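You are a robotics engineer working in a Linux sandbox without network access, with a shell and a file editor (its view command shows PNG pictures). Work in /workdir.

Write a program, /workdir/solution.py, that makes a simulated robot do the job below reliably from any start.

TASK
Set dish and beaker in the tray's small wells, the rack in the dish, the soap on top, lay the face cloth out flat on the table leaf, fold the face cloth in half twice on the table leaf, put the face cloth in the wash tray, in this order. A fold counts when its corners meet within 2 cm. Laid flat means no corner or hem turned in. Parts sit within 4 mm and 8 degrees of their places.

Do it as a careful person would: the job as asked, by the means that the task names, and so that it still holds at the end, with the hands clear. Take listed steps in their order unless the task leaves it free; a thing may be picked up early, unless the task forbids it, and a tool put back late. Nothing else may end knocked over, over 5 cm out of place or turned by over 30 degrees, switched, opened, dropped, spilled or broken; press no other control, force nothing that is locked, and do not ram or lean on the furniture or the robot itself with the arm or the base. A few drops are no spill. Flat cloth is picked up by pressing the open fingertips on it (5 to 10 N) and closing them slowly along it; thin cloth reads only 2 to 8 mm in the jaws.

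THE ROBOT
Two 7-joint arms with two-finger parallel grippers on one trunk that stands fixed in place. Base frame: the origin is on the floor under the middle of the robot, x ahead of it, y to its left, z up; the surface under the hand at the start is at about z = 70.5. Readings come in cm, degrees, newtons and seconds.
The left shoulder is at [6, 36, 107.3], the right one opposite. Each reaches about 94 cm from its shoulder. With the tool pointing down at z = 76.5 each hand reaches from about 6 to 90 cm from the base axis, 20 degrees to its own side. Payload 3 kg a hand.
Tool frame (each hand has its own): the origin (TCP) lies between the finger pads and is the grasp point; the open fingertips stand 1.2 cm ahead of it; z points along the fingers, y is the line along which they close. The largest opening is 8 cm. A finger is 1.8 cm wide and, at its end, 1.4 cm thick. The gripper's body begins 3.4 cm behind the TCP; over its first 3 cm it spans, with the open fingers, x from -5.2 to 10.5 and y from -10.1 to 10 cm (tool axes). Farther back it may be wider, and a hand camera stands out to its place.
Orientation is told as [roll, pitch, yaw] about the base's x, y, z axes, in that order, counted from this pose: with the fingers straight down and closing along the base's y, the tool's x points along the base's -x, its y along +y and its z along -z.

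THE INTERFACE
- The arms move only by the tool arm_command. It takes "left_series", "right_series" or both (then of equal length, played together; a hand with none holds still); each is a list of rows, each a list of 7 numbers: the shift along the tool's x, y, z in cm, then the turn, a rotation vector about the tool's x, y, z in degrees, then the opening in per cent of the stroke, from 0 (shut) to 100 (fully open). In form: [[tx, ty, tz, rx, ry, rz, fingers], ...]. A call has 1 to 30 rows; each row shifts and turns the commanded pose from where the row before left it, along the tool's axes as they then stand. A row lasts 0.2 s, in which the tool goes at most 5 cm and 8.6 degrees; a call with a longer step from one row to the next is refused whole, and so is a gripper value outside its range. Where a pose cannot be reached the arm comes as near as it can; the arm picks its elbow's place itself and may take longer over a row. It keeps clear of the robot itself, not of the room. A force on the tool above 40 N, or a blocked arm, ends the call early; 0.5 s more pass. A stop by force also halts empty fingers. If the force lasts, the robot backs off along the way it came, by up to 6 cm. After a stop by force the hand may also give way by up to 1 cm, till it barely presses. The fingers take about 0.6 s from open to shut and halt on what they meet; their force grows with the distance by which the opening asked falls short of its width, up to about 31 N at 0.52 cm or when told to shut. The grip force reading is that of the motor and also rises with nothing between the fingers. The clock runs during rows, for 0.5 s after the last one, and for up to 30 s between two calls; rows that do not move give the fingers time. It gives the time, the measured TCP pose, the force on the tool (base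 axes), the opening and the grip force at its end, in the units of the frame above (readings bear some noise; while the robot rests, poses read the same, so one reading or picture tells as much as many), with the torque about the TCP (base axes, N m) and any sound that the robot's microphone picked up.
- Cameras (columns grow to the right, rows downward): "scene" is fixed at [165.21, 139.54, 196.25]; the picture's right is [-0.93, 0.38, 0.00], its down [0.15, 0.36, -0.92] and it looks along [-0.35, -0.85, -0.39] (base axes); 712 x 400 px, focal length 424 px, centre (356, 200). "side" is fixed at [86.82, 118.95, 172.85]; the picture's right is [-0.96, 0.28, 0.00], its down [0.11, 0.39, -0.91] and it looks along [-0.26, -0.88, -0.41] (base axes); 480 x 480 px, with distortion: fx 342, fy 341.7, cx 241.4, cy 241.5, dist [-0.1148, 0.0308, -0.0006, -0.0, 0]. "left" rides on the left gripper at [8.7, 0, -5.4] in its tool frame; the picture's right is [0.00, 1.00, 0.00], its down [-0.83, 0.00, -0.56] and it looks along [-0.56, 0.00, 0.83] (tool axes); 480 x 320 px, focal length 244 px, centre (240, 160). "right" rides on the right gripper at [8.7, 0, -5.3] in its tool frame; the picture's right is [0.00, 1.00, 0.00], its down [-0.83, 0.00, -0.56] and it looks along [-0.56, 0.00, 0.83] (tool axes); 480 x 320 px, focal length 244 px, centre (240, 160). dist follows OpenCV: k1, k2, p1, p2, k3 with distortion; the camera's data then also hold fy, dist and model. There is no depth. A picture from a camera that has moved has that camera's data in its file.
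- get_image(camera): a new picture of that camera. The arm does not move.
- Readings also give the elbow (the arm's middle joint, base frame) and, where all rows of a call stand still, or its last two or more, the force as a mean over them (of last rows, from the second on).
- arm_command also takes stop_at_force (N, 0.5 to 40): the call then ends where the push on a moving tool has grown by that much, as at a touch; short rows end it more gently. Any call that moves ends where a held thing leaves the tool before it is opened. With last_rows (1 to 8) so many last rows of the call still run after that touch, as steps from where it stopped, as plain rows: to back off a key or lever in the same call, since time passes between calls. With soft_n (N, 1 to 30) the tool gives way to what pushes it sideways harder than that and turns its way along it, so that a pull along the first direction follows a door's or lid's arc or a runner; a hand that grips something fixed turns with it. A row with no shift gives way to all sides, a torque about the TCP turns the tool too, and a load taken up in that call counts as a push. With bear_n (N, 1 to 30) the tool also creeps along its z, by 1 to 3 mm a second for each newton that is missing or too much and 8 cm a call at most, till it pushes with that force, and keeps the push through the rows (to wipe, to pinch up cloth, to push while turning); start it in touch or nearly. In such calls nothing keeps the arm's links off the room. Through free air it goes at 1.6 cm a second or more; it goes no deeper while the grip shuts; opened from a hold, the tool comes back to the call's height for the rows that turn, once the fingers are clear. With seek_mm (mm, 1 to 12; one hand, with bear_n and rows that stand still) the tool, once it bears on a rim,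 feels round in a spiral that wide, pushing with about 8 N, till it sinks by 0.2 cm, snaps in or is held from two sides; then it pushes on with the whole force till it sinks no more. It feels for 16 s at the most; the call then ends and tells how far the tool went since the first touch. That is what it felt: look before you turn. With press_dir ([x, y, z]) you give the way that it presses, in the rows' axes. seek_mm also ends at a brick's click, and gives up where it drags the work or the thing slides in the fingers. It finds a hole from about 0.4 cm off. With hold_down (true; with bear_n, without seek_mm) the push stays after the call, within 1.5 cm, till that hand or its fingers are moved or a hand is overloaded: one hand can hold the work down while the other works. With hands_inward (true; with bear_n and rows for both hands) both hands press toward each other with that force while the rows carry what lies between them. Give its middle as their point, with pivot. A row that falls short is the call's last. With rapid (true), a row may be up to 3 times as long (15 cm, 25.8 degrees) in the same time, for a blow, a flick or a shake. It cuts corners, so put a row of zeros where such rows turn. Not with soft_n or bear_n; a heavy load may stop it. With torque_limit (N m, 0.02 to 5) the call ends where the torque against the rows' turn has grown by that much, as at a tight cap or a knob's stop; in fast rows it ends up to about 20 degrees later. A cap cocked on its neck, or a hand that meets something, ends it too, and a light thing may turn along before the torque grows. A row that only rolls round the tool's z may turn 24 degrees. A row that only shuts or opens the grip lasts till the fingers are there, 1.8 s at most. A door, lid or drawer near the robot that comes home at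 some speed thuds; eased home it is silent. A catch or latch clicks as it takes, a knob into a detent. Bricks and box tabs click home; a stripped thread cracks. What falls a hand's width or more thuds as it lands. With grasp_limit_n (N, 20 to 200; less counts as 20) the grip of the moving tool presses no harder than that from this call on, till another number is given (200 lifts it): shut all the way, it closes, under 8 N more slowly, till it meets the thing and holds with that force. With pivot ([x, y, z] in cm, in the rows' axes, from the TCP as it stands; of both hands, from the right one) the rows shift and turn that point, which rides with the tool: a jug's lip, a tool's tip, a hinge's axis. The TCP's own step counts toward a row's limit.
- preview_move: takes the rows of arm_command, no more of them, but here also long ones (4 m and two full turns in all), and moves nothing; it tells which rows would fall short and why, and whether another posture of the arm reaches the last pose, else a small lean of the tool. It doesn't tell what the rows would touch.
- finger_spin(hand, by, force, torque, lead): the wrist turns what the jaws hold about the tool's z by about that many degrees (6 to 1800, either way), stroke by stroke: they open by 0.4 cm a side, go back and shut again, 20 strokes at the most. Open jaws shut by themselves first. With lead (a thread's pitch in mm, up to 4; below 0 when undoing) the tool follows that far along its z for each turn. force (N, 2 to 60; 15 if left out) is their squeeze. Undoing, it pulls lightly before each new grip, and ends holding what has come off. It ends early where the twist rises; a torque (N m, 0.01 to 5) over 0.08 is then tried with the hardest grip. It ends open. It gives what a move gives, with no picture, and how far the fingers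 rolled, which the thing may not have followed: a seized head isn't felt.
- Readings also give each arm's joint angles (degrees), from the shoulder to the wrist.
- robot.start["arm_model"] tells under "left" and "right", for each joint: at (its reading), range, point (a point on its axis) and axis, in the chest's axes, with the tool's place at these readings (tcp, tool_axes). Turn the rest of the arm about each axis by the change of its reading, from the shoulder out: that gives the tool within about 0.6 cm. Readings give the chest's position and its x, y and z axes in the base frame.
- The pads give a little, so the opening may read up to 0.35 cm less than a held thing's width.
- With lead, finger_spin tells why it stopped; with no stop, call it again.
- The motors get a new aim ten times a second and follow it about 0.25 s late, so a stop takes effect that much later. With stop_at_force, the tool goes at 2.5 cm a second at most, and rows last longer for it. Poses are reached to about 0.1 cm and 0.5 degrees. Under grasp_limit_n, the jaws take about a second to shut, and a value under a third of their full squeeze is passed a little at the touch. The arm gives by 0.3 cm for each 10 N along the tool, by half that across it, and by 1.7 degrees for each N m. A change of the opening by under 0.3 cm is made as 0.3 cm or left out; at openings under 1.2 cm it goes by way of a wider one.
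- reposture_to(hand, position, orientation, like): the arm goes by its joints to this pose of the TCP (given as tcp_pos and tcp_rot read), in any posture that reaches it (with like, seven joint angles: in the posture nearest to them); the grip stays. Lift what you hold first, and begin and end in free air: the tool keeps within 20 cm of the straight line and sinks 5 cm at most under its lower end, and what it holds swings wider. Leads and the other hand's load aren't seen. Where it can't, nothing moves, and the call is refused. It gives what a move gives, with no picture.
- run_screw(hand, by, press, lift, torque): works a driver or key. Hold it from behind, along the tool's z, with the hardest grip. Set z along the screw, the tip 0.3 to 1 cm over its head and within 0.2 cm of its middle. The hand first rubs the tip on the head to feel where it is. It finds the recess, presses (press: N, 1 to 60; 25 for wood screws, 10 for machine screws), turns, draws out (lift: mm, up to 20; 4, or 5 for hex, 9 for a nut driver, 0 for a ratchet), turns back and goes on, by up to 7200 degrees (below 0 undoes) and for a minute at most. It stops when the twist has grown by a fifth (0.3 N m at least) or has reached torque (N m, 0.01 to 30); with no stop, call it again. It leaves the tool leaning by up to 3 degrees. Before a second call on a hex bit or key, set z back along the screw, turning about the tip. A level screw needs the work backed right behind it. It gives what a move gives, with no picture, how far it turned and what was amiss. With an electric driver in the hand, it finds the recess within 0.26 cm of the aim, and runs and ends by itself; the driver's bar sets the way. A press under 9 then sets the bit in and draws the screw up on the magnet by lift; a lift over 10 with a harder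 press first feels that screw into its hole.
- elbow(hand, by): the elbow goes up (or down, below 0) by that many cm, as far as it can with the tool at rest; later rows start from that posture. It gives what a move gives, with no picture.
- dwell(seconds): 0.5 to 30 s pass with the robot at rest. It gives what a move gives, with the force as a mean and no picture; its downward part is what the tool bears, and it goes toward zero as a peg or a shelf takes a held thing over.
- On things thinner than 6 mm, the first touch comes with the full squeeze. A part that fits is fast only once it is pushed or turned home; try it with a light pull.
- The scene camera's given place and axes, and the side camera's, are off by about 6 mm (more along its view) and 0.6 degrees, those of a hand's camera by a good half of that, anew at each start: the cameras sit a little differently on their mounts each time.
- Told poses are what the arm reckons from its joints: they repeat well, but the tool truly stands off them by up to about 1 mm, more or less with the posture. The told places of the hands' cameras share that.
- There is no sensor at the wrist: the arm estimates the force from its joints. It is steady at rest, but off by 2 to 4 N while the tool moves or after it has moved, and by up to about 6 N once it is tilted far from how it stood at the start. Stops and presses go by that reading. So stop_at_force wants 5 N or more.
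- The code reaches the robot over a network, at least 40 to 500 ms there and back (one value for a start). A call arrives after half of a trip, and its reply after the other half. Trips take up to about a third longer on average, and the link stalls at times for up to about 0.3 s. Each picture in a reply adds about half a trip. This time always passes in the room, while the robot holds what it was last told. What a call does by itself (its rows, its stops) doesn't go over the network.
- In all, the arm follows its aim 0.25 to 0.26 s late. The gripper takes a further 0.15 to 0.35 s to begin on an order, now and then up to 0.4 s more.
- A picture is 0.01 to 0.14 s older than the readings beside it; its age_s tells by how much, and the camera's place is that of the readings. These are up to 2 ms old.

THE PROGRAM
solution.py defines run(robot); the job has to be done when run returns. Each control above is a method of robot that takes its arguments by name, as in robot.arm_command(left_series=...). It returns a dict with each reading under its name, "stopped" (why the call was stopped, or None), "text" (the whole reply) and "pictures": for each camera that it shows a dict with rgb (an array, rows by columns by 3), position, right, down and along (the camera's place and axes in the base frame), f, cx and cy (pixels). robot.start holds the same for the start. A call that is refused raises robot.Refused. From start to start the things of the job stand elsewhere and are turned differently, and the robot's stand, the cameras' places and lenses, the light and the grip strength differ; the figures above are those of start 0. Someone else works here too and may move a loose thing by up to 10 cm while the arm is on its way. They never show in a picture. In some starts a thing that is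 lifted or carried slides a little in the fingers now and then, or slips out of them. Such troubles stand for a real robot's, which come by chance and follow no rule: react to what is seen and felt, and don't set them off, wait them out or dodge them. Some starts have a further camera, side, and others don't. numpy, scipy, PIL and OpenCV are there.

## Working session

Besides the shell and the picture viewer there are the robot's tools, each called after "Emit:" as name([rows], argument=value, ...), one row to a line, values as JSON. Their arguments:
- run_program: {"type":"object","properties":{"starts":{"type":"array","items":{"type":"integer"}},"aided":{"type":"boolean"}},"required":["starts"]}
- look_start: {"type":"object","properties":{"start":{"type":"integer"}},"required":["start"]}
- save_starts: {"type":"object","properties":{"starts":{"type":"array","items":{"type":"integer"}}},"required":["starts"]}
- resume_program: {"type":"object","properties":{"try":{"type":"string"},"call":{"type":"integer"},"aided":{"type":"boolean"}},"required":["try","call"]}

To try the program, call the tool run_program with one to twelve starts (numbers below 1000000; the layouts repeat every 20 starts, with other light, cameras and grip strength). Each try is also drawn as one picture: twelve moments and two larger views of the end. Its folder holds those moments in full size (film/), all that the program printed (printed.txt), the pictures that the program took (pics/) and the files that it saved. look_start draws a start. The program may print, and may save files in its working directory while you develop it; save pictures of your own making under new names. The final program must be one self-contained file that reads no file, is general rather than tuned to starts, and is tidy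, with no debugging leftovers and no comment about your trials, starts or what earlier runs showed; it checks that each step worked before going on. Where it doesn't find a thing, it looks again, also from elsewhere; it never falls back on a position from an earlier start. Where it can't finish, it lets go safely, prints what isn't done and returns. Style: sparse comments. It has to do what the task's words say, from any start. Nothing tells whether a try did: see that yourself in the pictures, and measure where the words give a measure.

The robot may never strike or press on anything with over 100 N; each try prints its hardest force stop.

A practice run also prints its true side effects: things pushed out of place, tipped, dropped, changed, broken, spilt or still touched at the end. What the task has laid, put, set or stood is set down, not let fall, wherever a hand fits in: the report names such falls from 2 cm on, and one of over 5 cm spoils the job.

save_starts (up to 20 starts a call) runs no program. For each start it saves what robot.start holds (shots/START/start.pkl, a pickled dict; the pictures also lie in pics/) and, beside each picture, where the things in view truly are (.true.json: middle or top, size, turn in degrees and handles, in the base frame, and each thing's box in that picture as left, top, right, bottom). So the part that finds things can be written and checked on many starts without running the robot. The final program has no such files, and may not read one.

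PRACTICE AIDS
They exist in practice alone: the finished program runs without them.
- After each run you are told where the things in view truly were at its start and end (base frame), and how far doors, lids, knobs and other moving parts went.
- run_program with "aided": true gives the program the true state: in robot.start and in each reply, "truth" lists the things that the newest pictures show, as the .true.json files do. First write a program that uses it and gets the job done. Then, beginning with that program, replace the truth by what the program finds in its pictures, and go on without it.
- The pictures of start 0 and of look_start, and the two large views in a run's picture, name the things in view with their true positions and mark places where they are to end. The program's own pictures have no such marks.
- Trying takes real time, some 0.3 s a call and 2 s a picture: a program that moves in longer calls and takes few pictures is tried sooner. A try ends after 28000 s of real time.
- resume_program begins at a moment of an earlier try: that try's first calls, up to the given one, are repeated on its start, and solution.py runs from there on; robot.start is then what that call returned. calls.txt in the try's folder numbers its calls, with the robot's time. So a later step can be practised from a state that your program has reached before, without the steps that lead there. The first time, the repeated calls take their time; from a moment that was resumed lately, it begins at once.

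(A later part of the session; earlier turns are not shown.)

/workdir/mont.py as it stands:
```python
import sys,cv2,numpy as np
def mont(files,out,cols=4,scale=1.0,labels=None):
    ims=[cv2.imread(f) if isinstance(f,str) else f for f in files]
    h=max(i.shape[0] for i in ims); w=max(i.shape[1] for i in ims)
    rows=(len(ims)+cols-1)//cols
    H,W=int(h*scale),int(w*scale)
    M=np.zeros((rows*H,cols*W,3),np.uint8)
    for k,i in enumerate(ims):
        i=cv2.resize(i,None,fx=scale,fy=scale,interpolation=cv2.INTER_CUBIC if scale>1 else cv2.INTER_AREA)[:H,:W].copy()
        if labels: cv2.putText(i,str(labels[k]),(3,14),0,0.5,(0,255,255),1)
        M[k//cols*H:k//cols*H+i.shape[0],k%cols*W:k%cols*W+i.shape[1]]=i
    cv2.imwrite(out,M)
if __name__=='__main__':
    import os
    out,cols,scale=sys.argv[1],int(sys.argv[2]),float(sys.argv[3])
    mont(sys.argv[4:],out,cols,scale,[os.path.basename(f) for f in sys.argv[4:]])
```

View /workdir/v/r.png

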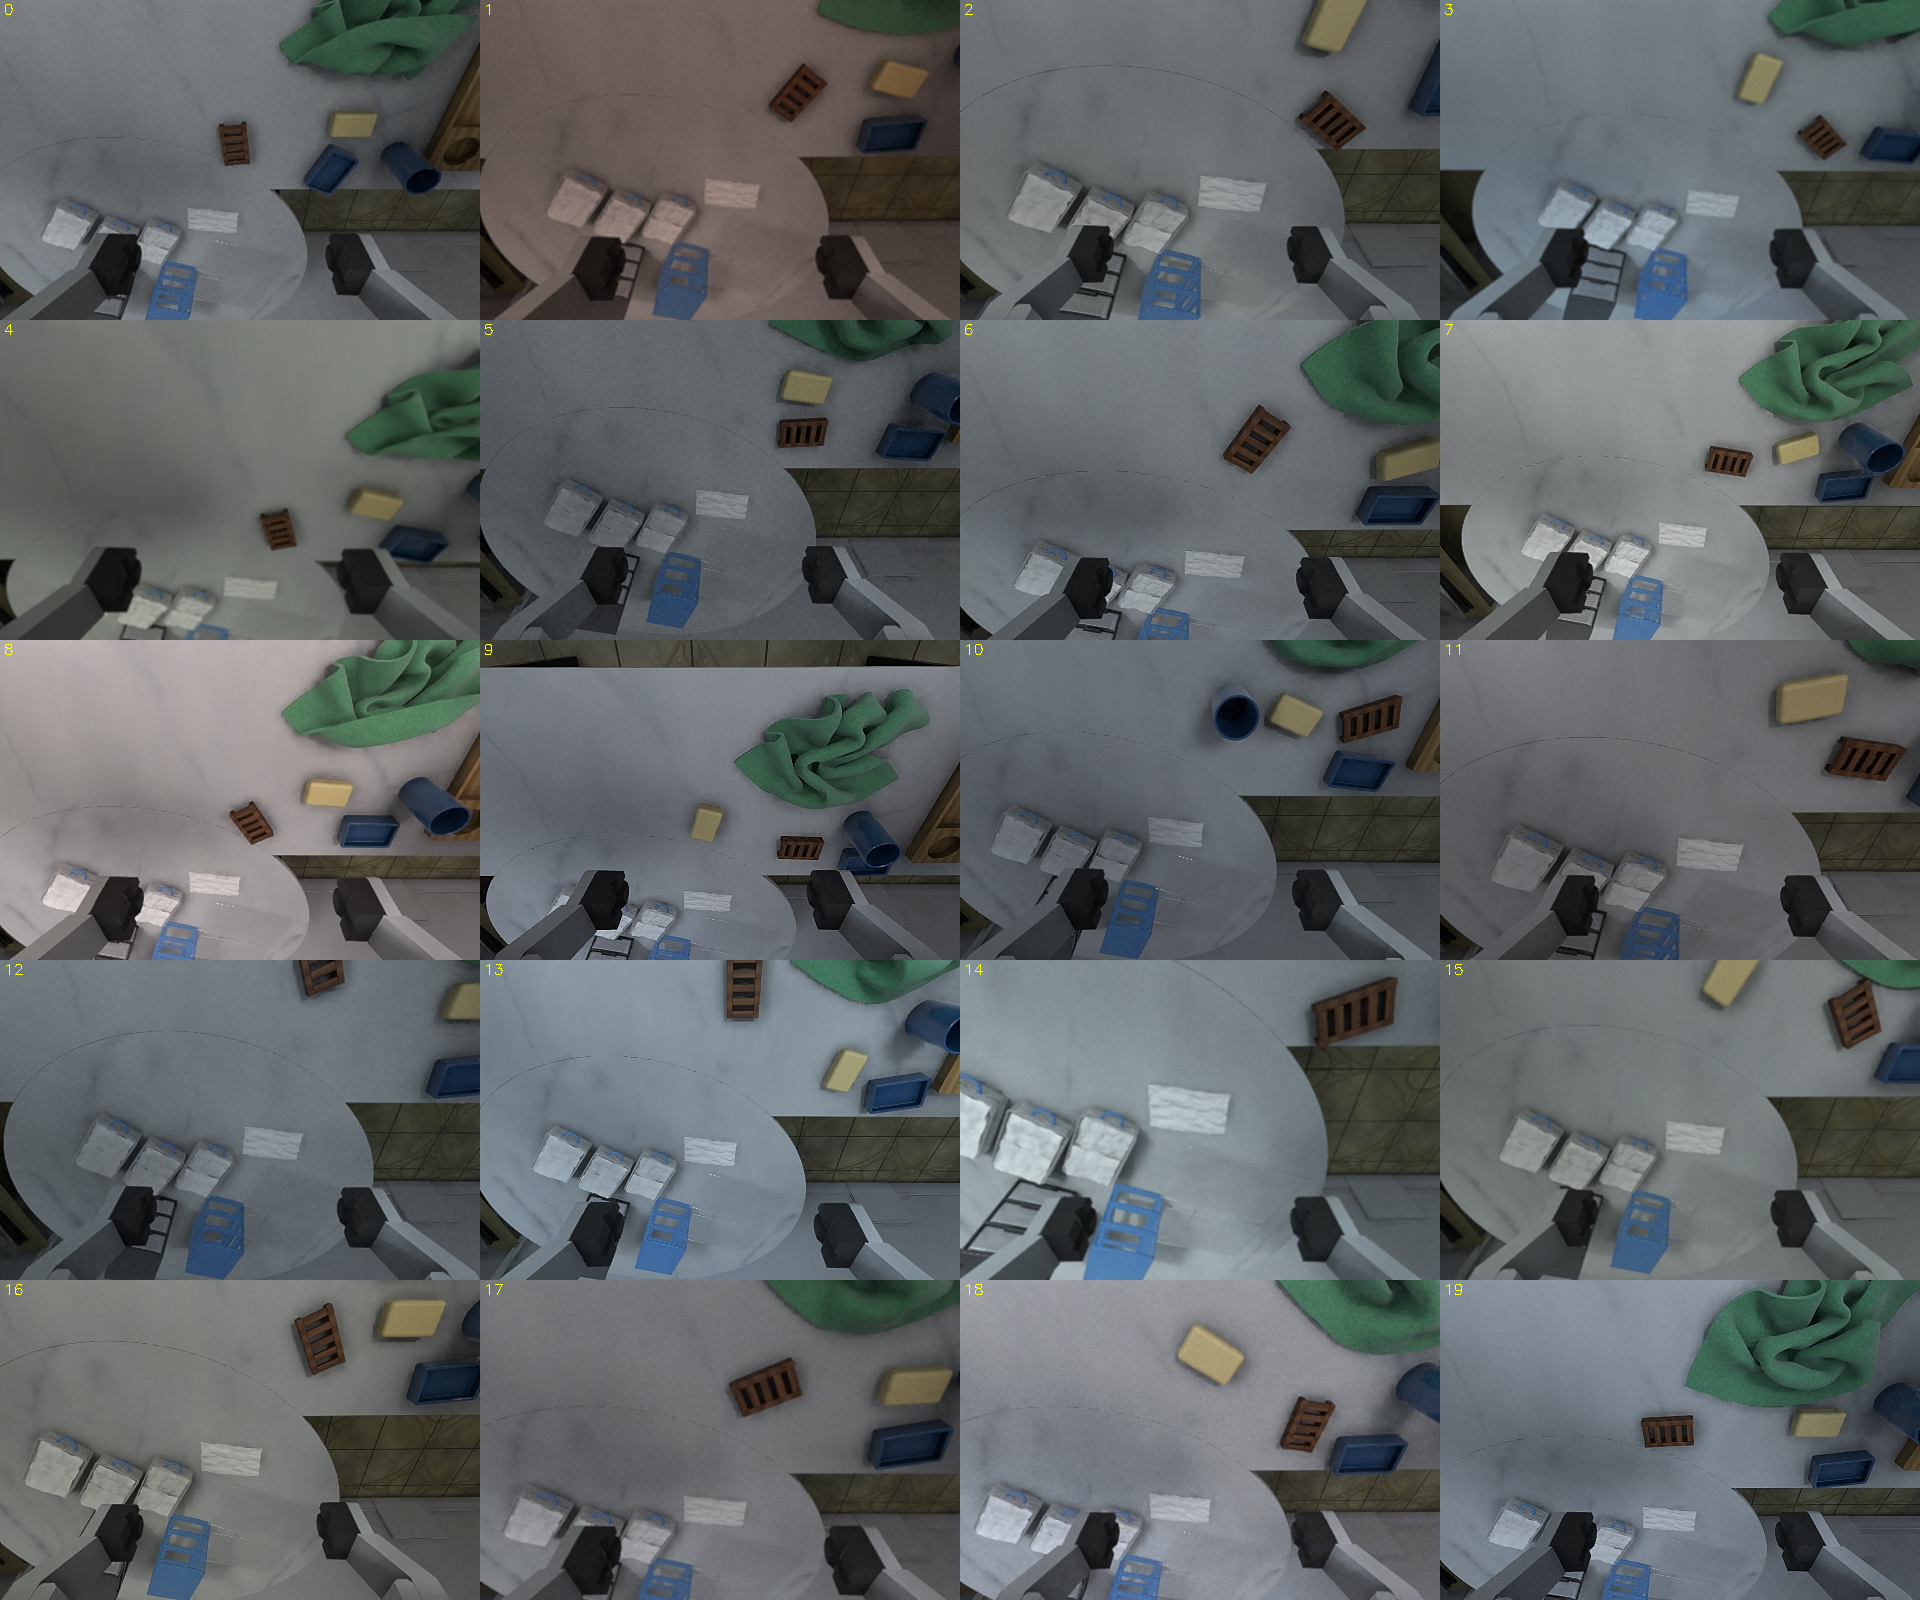

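View /workdir/v/l.png

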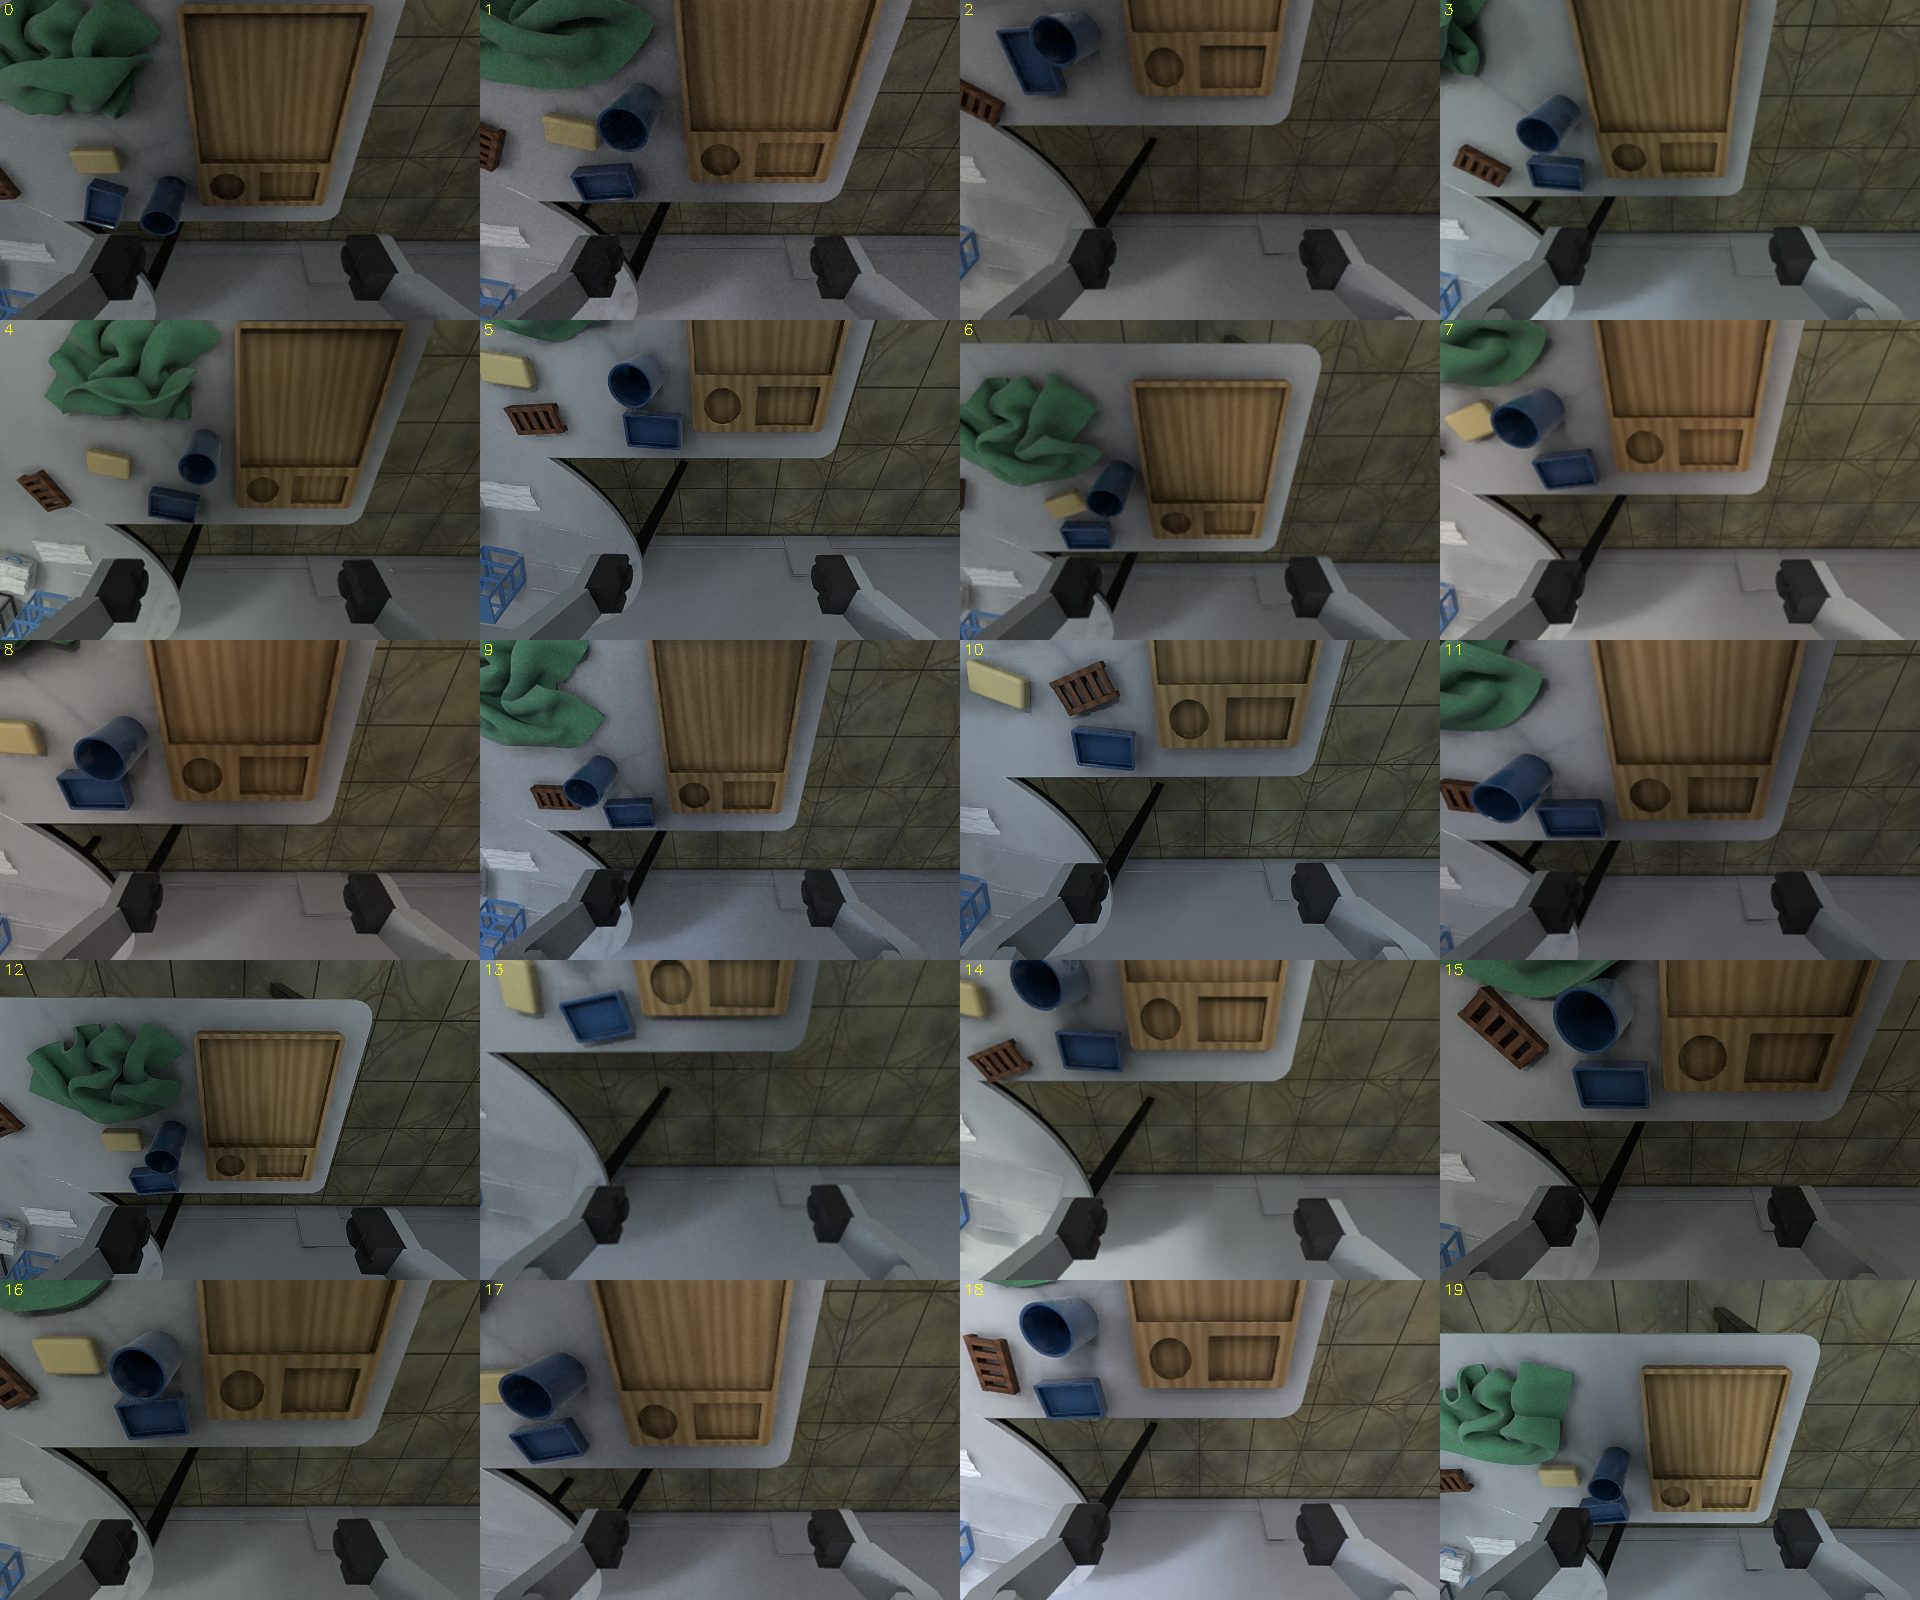

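View /workdir/v/s.png

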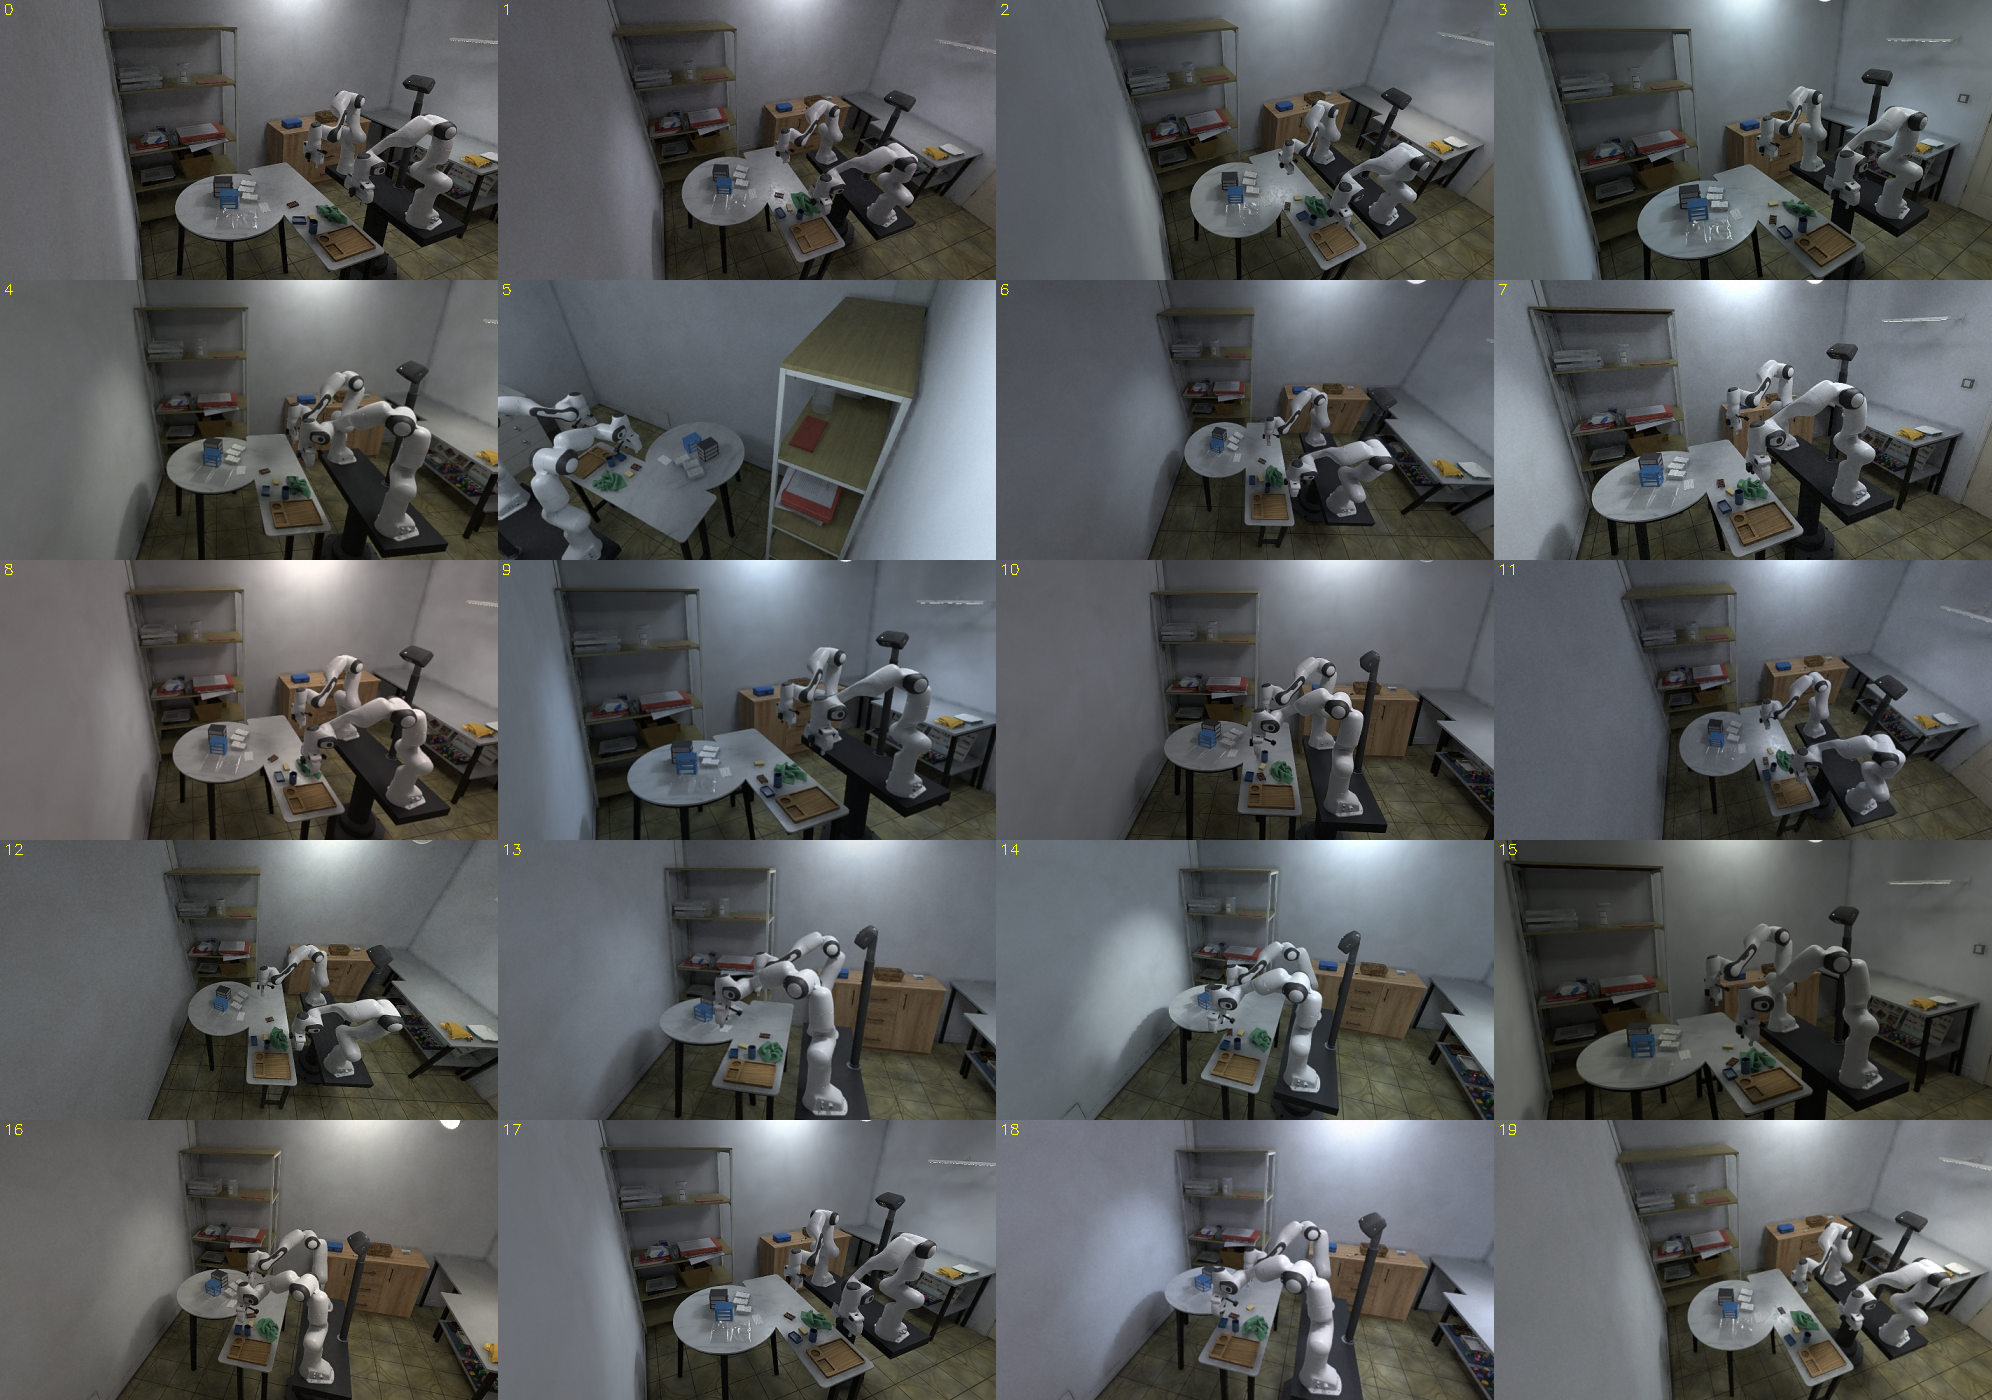

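```bash
cd /workdir; mkdir -p src; cat > src/base0.py <<'E'
import time, pickle, os
import numpy as np, cv2
from scipy.spatial.transform import Rotation as Rot, Slerp
R0=np.diag([-1.,1.,-1.])
def ori(yaw=0,pitch=0,roll=0):
    return Rot.from_euler('xyz',[roll,pitch,yaw],degrees=True).as_matrix()@R0
class Bot:
    def __init__(s,robot):
        s.r=robot; s.last=robot.start; s.n=0
        s.grip={h:min(100,s.last[h+'_finger_gap']/8*100) for h in('left','right')}
        for h in s.grip:
            if s.grip[h]<15: s.grip[h]=0
    def pose(s,h):
        r=s.last[h+'_tcp_rot']
        return np.array(s.last[h+'_tcp_pos'],float),ori(r[2],r[1],r[0])
    def rows(s,h,way,counts):
        p,R=s.pose(h); g=s.grip[h]; out=[]
        for (q,Q,gq),n in zip(way,counts):
            q=p if q is None else np.array(q,float); Q=R if Q is None else Q; gq=g if gq is None else gq
            rv=Rot.from_matrix(R.T@Q).as_rotvec()/n; d=(q-p)/n
            for i in range(n):
                out.append([*map(float,R.T@d),*map(float,np.degrees(rv)),float(g+(gq-g)*(i+1)/n)])
                R=R@Rot.from_rotvec(rv).as_matrix()
            p,g=q,gq
        s.grip[h]=g
        return out
    def go(s,left=None,right=None,step=4.,turn=8.,nmin=1,**kw):
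        ways={h:([w] if isinstance(w,tuple) else w) for h,w in(('left',left),('right',right)) if w is not None}
        m=len(next(iter(ways.values()))); counts=[nmin]*m
        for h,way in ways.items():
            p,R=s.pose(h)
            for i,(q,Q,g) in enumerate(way):
                q=p if q is None else np.array(q,float); Q=R if Q is None else Q
                counts[i]=max(counts[i],int(np.ceil(np.linalg.norm(q-p)/step)),int(np.ceil(np.degrees(Rot.from_matrix(R.T@Q).magnitude())/turn)))
                p,R=q,Q
        rows={h:s.rows(h,w,counts) for h,w in ways.items()}
        for i in range(0,sum(counts),30):
            t=time.time()
            s.last=s.r.arm_command(**{h+'_series':r[i:i+30] for h,r in rows.items()},**kw)
            print('go',sum(counts),'rows %.1fs'%(time.time()-t),'clk',s.last['clock'],[(h,s.last[h+'_tcp_pos'],s.last[h+'_tcp_rot'],s.last[h+'_force'],s.last[h+'_finger_gap'],s.last[h+'_grasp_force']) for h in ways],s.last['stopped'],list(s.last.get('pictures',{})))
            if s.last['stopped']: break
        return s.last
    def look(s,cam,tag=''):
        t=time.time()
        r=s.r.get_image(camera=cam)
        r=dict(r); r['last']={k:v for k,v in s.last.items() if k!='pictures'}
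        pickle.dump(r,open('L%03d_%s_%s.pkl'%(s.n,cam,tag),'wb')); s.n+=1
        print('look',cam,tag,'%.1fs'%(time.time()-t), [ (x['own_corners'],x['lies_open'],x['top_z']) for x in things(r) if x['name']=='face cloth'])
        return r['pictures'][cam]
def things(r):
    t=r.get('truth',[])
    return t['things'] if isinstance(t,dict) else t
def thing(r,name,key='centre'):
    for t in things(r):
        if t['name']==name and key in t: return t
E
cat > src/e1.py <<'E'
def run(robot):
    b=Bot(robot)
    print(os.getcwd(), os.listdir('.'))
    print(robot.start.get('truth'))
    tr=thing(robot.start,'wash tray')['centre']
    cl=thing(robot.start,'face cloth')
    b.go(right=((45,-45,105),ori(0),100))
    r=b.go(left=((tr[0]+4,tr[1]-15,108),ori(0,34),100))
    print(r['text']); print(r.keys())
    b.look('left','over')
    r=robot.get_image(camera='left'); print(r['text'], r.keys())
    b.go(left=((tr[0]+14,tr[1],86),ori(0,34),100))
    b.look('left','wells')
    b.go(left=((tr[0]+10,tr[1],84),ori(0,0),100))
    b.look('left','wells2')
    c=np.array(cl['own_corners'][2])
    b.go(left=((tr[0],tr[1]+5,100),ori(0,0),100))
    b.go(right=((c[0]+4,c[1]+8,100),ori(0,34),100))
    b.look('right','cloth')
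    b.go(right=((c[0],c[1]+2.5,80),ori(90,0),50))
    b.look('right','pre')
    b.go(right=((c[0],c[1]+2.5,73),ori(90,0),50))
    r=b.go(right=((c[0],c[1]+2.5,71),None,50),stop_at_force=6,step=0.5)
    print(r['text'])
    b.look('right','touch')
    r=b.go(right=(None,None,0),nmin=10,bear_n=7)
    print(r['text'])
    b.look('right','pinch')
    b.go(right=((c[0],c[1]+2.5,80),None,0),step=2)
    b.look('right','lift')
    b.go(right=((c[0]+3,c[1]-5,118),None,0))
    b.go(left=((c[0]+3,c[1]+35,92),ori(0,0,-50),100))
    b.look('left','hang'); b.look('scene'); b.look('side')
E
cat src/base0.py src/e1.py > solution.py
```

```text
(no output)
```

Emit:
run_program(starts=[0], aided=true)

```text
start 0: the program ran to its end; ended at 38 s after 25 calls; force stops 0; side effects: face cloth is still touched; picture: runs/002_start0/film.png
truly, at the start (base frame, cm): soap dish middle [74.4, 4.2, 71.7], turned -24.0 degrees; soap rack middle [69.2, -13.2, 71.3], turned 6.0 degrees; bar of soap middle [65.1, 5.9, 71.6], turned -90.0 degrees; beaker middle [71.6, 15.9, 74.5], turned -96.0 degrees; face cloth middle [51.2, 6.8, 72.8], its own corners [[47.7, 18.6, 70.8], [44.6, 8.2, 70.8], [53.2, -7.0, 70.8], [50.4, 17.5, 72.0]], 26% lying open; table leaf top [60.5, -14.5, 70.5], turned -90.0 degrees; wash tray top [55.5, 31.5, 71.1], turned -90.0 degrees; wash tray middle [59.5, 31.5, 71.5], turned -90.0 degrees
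truly, at the end (base frame, cm): soap dish middle [74.4, 4.2, 71.7], turned -24.0 degrees; soap rack middle [69.2, -13.2, 71.3], turned 6.0 degrees; bar of soap middle [65.1, 5.9, 71.6], turned -90.0 degrees; beaker middle [71.6, 15.9, 74.5], turned -96.0 degrees; face cloth middle [55.9, -8.6, 100.7], its own corners [[60.1, -5.2, 81.1], [53.4, -16.4, 93.5], [55.8, -14.4, 117.8], [53.1, -16.1, 98.5]], 12% lying open; table leaf top [60.5, -14.5, 70.5], turned -90.0 degrees; wash tray top [55.5, 31.5, 71.1], turned -90.0 degrees; wash tray middle [59.5, 31.5, 71.5], turned -90.0 degrees
, -0.05, 0.24]
right_finger_gap: 4.0
right_grasp_force: 0.2
right_joint angles: [21.1, 41.3, 10.7, 118.6, -19.1, 21.6, -42.8]
right_elbow: [30.57, -24.9, 125.69]
right joints allow a turn about the tool's z of: [210.0, -190.0]
chest position: [0.0, -0.01, 107.3]
chest axes: [[1.0, 0.0, 0.0002], [0.0, 1.0, 0.0], [-0.0002, 0.0, 1.0]]
stopped in row 4 (right hand): the force on the tool changed by as much as was asked; the commanded pose now lies on the row's line, as far along as the tool got
look right touch 2.4s [([[47.7, 18.6, 70.8], [44.6, 8.2, 70.8], [53.3, -7.0, 70.8], [50.4, 17.5, 72.3]], 0.26, 76.9)]
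go 10 rows 31.8s clk 29.6 [('right', [53.31, -4.43, 72.17], [-0.2, -0.6, 89.8], [1.9, 0.2, 7.4], 0.57, 31.2)] None []
clock: 29.6
left_tcp_pos: [59.48, 36.49, 99.99]
left_tcp_rot: [-0.1, -0.1, 0.0]
left_force: [-0.4, 0.3, 0.8]
left_mean force: [-0.45, 0.32, 0.81]
left_wrist_torque: [0.02, 0.12, -0.22]
left_finger_gap: 8.01
left_grasp_force: 0.1
left_joint angles: [-2.5, 2.6, 2.0, 126.6, 0.0, 50.8, -0.5]
left_elbow: [15.71, 36.11, 138.49]
right_tcp_pos: [53.31, -4.43, 72.17]
right_tcp_rot: [-0.2, -0.6, 89.8]
right_force: [1.9, 0.2, 7.4]
right_mean force: [0.58, 0.72, 7.05]
right_wrist_torque: [-0.17, -0.06, 0.28]
right_finger_gap: 0.57
right_grasp_force: 31.2
right_joint angles: [20.9, 41.5, 10.8, 118.5, -19.1, 21.1, -42.9]
right_elbow: [30.69, -24.92, 125.6]
right joints allow a turn about the tool's z of: [210.0, -190.0]
chest position: [0.01, -0.01, 107.3]
chest axes: [[1.0, 0.0, 0.0001], [0.0, 1.0, 0.0], [-0.0001, 0.0, 1.0]]
look right pinch 2.7s [([[47.7, 18.6, 70.8], [44.6, 8.2, 70.8], [52.9, -6.9, 71.9], [50.4, 17.5, 72.3]], 0.25, 77.0)]
go 4 rows 10.2s clk 31.4 [('right', [53.08, -4.57, 79.62], [0.0, -0.3, 89.8], [1.2, 2.3, -0.1], 0.55, 31.3)] None []
look right lift 2.1s [([[47.6, 18.5, 70.8], [44.6, 8.1, 70.8], [52.6, -7.0, 79.5], [49.4, 17.0, 72.6]], 0.25, 80.1)]
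go 10 rows 16.4s clk 34.5 [('right', [56.3, -11.97, 118.1], [0.1, -0.4, 89.8], [0.4, 1.4, -2.0], 0.55, 31.1)] None []
go 7 rows 11.1s clk 36.7 [('left', [56.2, 28.01, 92.01], [-50.1, 0.0, 0.1], [0.0, -0.8, -2.6], 8.01, 0.0)] None []
look left hang 3.3s [([[60.2, -5.6, 81.0], [52.8, -16.8, 93.7], [55.8, -14.4, 117.7], [52.5, -16.3, 98.7]], 0.12, 118.2)]
look scene  2.5s [([[60.4, -5.3, 81.1], [54.2, -16.1, 93.4], [55.8, -14.4, 117.7], [53.8, -15.9, 98.4]], 0.12, 118.3)]
look side  2.7s [([[60.2, -5.1, 81.1], [54.4, -15.8, 93.3], [55.8, -14.4, 117.8], [53.9, -15.7, 98.4]], 0.11, 118.3)]
```

```bash
cd /workdir; ls -R runs | head -80; cat runs/002_start0/printed.txt | cut -c1-400 | head -90; cat runs/002_start0/calls.txt | cut -c1-200
```

```text
runs:
002_start0

runs/002_start0:
L000_left_over.pkl
L001_left_wells.pkl
L002_left_wells2.pkl
L003_right_cloth.pkl
L004_right_pre.pkl
L005_right_touch.pkl
L006_right_pinch.pkl
L007_right_lift.pkl
L008_left_hang.pkl
L009_scene_.pkl
L010_side_.pkl
calls.txt
film
film.png
pics
printed.txt
solution.py

runs/002_start0/film:
00_0s.png
01_5s.png
02_5s.png
03_11s.png
04_16s.png
05_23s.png
06_23s.png
07_30s.png
08_37s.png
09_37s.png
10_37s.png
11_38s.png

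runs/002_start0/pics:
000_left.json
000_left.png
000_right.json
000_right.png
000_scene.json
000_scene.png
000_side.json
000_side.png
003_left.json
003_left.png
005_left.json
005_left.png
007_left.json
007_left.png
010_left.json
010_left.png
014_right.json
014_right.png
016_right.json
016_right.png
020_right.json
020_right.png
023_right.json
023_right.png
025_right.json
025_right.png
029_left.json
029_left.png
030_scene.json
030_scene.png
031_side.json
031_side.png
/workdir/runs/002_start0 ['.link', 'solution.py', 'printed.txt', 'pics']
[{'name': 'soap dish', 'centre': [74.4, 4.2, 71.7], 'size': [9.0, 5.8, 2.4], 'yaw': -24.0, 'tilt': 0, 'foot_top_z': [70.5, 72.9]}, {'name': 'soap rack', 'centre': [69.2, -13.2, 71.3], 'size': [7.8, 4.6, 1.6], 'yaw': 6.0, 'tilt': 0, 'foot_top_z': [70.5, 72.1]}, {'name': 'bar of soap', 'centre': [65.1, 5.9, 71.6], 'size': [6.8, 4.2, 2.2], 'yaw': -90.0, 'tilt': 0, 'foot_top_z': [70.5, 72.7]}, {'name'
go 9 rows 3.5s clk 2.4 [('right', [44.95, -44.92, 104.99], [0.2, -0.1, 0.0], [-0.8, 1.9, -1.3], 8.01, 0.0)] None []
go 5 rows 3.2s clk 5.0 [('left', [63.49, 16.48, 108.03], [0.1, 33.9, 0.0], [-1.1, 0.9, -1.3], 8.01, 0.1)] None []
clock: 5.0
left_tcp_pos: [63.49, 16.48, 108.03]
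left_tcp_rot: [0.1, 33.9, 0.0]
left_force: [-1.1, 0.9, -1.3]
left_wrist_torque: [-0.03, 0.11, -0.01]
left_finger_gap: 8.01
left_grasp_force: 0.1
left_joint angles: [9.9, 35.8, 8.5, 64.1, 5.5, 112.7, 18.9]
left_elbow: [30.49, 30.48, 128.2]
right_tcp_pos: [44.97, -45.02, 104.95]
right_tcp_rot: [0.0, 0.0, -0.1]
right_force: [-0.5, 0.6, 0.2]
right_wrist_torque: [-0.1, -0.07, 0.17]
right_finger_gap: 8.01
right_grasp_force: 0.1
right_joint angles: [2.2, -25.2, -14.6, 147.1, -7.3, 57.6, -7.1]
right_elbow: [-0.19, -38.28, 139.3]
left joints allow a turn about the tool's z of: [250.0, -110.0]
chest position: [0.02, -0.01, 107.3]
chest axes: [[1.0, 0.0, 0.0], [0.0, 1.0, 0.0], [0.0, 0.0, 1.0]]
dict_keys(['stopped', 'text', 'clock', 'left_tcp_pos', 'left_tcp_rot', 'left_force', 'left_wrist_torque', 'left_finger_gap', 'left_grasp_force', 'left_joint angles', 'left_elbow', 'right_tcp_pos', 'right_tcp_rot', 'right_force', 'right_wrist_torque', 'right_finger_gap', 'right_grasp_force', 'right_joint angles', 'right_elbow', "left joints allow a turn about the tool's z of", 'chest position', 'ch
look left over 1.4s [([[47.7, 18.6, 70.8], [44.6, 8.2, 70.8], [53.2, -7.0, 70.8], [50.4, 17.5, 72.0]], 0.26, 77.0)]
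taken dict_keys(['stopped', 'text', 'taken', 'truth', 'pictures'])
go 8 rows 4.3s clk 8.7 [('left', [73.41, 31.47, 85.94], [0.0, 34.1, 0.0], [-1.2, 0.4, -0.9], 8.01, 0.2)] None []
look left wells 0.8s [([[47.7, 18.6, 70.8], [44.6, 8.2, 70.8], [53.2, -7.0, 70.8], [50.4, 17.5, 72.0]], 0.26, 77.0)]
go 5 rows 2.8s clk 11.0 [('left', [69.55, 31.58, 84.01], [0.0, 0.1, 0.1], [-0.9, -0.4, 0.7], 8.01, 0.0)] None []
look left wells2 1.4s [([[47.7, 18.6, 70.8], [44.6, 8.2, 70.8], [53.2, -7.0, 70.8], [50.4, 17.5, 72.0]], 0.26, 77.0)]
go 5 rows 2.4s clk 13.2 [('left', [59.48, 36.47, 99.99], [-0.1, -0.2, 0.0], [-1.0, -1.5, 0.0], 8.01, 0.2)] None []
go 12 rows 4.2s clk 16.4 [('right', [57.26, 0.93, 100.04], [-0.2, 34.1, -0.1], [-0.4, 0.2, -0.5], 8.01, 0.0)] None []
look right cloth 1.3s [([[47.7, 18.6, 70.8], [44.6, 8.2, 70.8], [53.2, -7.0, 70.8], [50.4, 17.5, 72.0]], 0.26, 77.0)]
go 12 rows 4.1s clk 19.8 [('right', [53.32, -4.32, 80.01], [-0.4, 0.1, 90.1], [0.4, 1.9, -1.8], 4.0, 0.0)] None []
look right pre 0.9s [([[47.7, 18.6, 70.8], [44.6, 8.2, 70.8], [53.2, -7.0, 70.8], [50.4, 17.5, 72.0]], 0.26, 77.0)]
go 2 rows 2.3s clk 21.2 [('right', [53.16, -4.53, 73.02], [0.1, -0.1, 89.7], [0.8, 1.1, 0.4], 4.0, 0.0)] None []
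go 5 rows 5.5s clk 22.8 [('right', [53.18, -4.43, 72.27], [-0.1, -0.2, 89.8], [0.1, 1.5, 1.4], 4.0, 0.2)] stopped in row 4 (right hand): the force on the tool changed by as much as was asked; the commanded pose now lies on the row's line, as far along as the tool got []
clock: 22.8
left_tcp_pos: [59.48, 36.49, 100.0]
left_tcp_rot: [-0.1, -0.1, 0.0]
left_force: [-0.6, 0.4, 1.0]
left_wrist_torque: [-0.04, 0.1, -0.17]
left_finger_gap: 8.01
left_grasp_force: 0.1
left_joint angles: [-2.5, 2.6, 2.0, 126.6, 0.0, 50.8, -0.5]
left_elbow: [15.71, 36.11, 138.49]
right_tcp_pos: [53.18, -4.43, 72.27]
right_tcp_rot: [-0.1, -0.2, 89.8]
right_force: [0.1, 1.5, 1.4]
right_wrist_torque: [-0.07, -0.05, 0.24]
right_finger_gap: 4.0
right_grasp_force: 0.2
right_joint angles: [21.1, 41.3, 10.7, 118.6, -19.1, 21.6, -42.8]
right_elbow: [30.57, -24.9, 125.69]
right joints allow a turn about the tool's z of: [210.0, -190.0]
chest position: [0.0, -0.01, 107.3]
chest axes: [[1.0, 0.0, 0.0002], [0.0, 1.0, 0.0], [-0.0002, 0.0, 1.0]]
stopped in row 4 (right hand): the force on the tool changed by as much as was asked; the commanded pose now lies on the row's line, as far along as the tool got
look right touch 2.4s [([[47.7, 18.6, 70.8], [44.6, 8.2, 70.8], [53.3, -7.0, 70.8], [50.4, 17.5, 72.3]], 0.26, 76.9)]
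go 10 rows 31.8s clk 29.6 [('right', [53.31, -4.43, 72.17], [-0.2, -0.6, 89.8], [1.9, 0.2, 7.4], 0.57, 31.2)] None []
clock: 29.6
left_tcp_pos: [59.48, 36.49, 99.99]
left_tcp_rot: [-0.1, -0.1, 0.0]
left_force: [-0.4, 0.3, 0.8]
left_mean force: [-0.45, 0.32, 0.81]
left_wrist_torque: [0.02, 0.12, -0.22]
left_finger_gap: 8.01
left_grasp_force: 0.1
left_joint angles: [-2.5, 2.6, 2.0, 126.6, 0.0, 50.8, -0.5]
left_elbow: [15.71, 36.11, 138.49]
right_tcp_pos: [53.31, -4.43, 72.17]
right_tcp_rot: [-0.2, -0.6, 89.8]
right_force: [1.9, 0.2, 7.4]
right_mean force: [0.58, 0.72, 7.05]
right_wrist_torque: [-0.17, -0.06, 0.28]
right_finger_gap: 0.57
right_grasp_force: 31.2
right_joint angles: [20.9, 41.5, 10.8, 118.5, -19.1, 21.1, -42.9]
right_elbow: [30.69, -24.92, 125.6]
right joints allow a turn about the tool's z of: [210.0, -190.0]
chest position: [0.01, -0.01, 107.3]
chest axes: [[1.0, 0.0, 0.0001], [0.0, 1.0, 0.0], [-0.0001, 0.0, 1.0]]
look right pinch 2.7s [([[47.7, 18.6, 70.8], [44.6, 8.2, 70.8], [52.9, -6.9, 71.9], [50.4, 17.5, 72.3]], 0.25, 77.0)]
go 4 rows 10.2s clk 31.4 [('right', [53.08, -4.57, 79.62], [0.0, -0.3, 89.8], [1.2, 2.3, -0.1], 0.55, 31.3)] None []
look right lift 2.1s [([[47.6, 18.5, 70.8], [44.6, 8.1, 70.8], [52.6, -7.0, 79.5], [49.4, 17.0, 72.6]], 0.25, 80.1)]
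go 10 rows 16.4s clk 34.5 [('right', [56.3, -11.97, 118.1], [0.1, -0.4, 89.8], [0.4, 1.4, -2.0], 0.55, 31.1)] None []
go 7 rows 11.1s clk 36.7 [('left', [56.2, 28.01, 92.01], [-50.1, 0.0, 0.1], [0.0, -0.8, -2.6], 8.01, 0.0)] None []
look left hang 3.3s [([[60.2, -5.6, 81.0], [52.8, -16.8, 93.7], [55.8, -14.4, 117.7], [52.5, -16.3, 98.7]], 0.12, 118.2)]
look scene  2.5s [([[60.4, -5.3, 81.1], [54.2, -16.1, 93.4], [55.8, -14.4, 117.7], [53.8, -15.9, 98.4]], 0.12, 118.3)]
1 2.4 s arm_command
2 5.0 s arm_command
3 5.2 s get_image
4 5.5 s get_image
5 8.7 s arm_command
6 8.9 s get_image
7 11.0 s arm_command
8 11.2 s get_image
9 13.2 s arm_command
10 16.4 s arm_command
11 16.6 s get_image
12 19.8 s arm_command
13 20.0 s get_image
14 21.2 s arm_command
15 22.8 s arm_command
16 23.0 s get_image
17 29.6 s arm_command
18 29.8 s get_image
19 31.4 s arm_command
20 31.6 s get_image
21 34.5 s arm_command
22 36.7 s arm_command
23 36.9 s get_image
24 37.2 s get_image
25 37.6 s get_image
```

View /workdir/runs/002_start0/film.png

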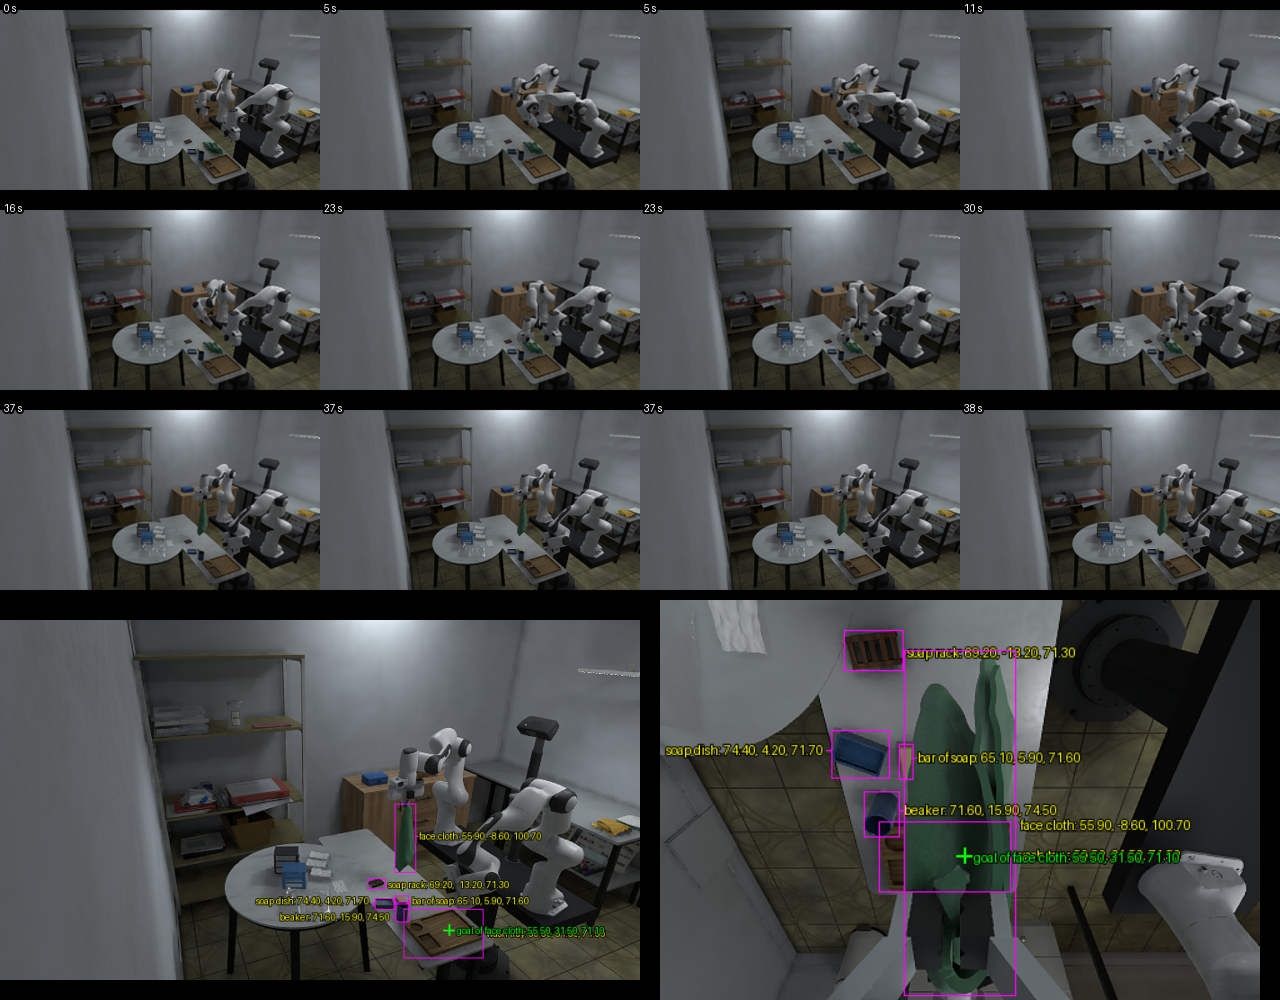

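```bash
cd /workdir; python3 mont.py v/a.png 3 1.3 runs/002_start0/pics/0{03,07,10,14,16,20,23,25,29}_*.png
```

```text
(no output)
```

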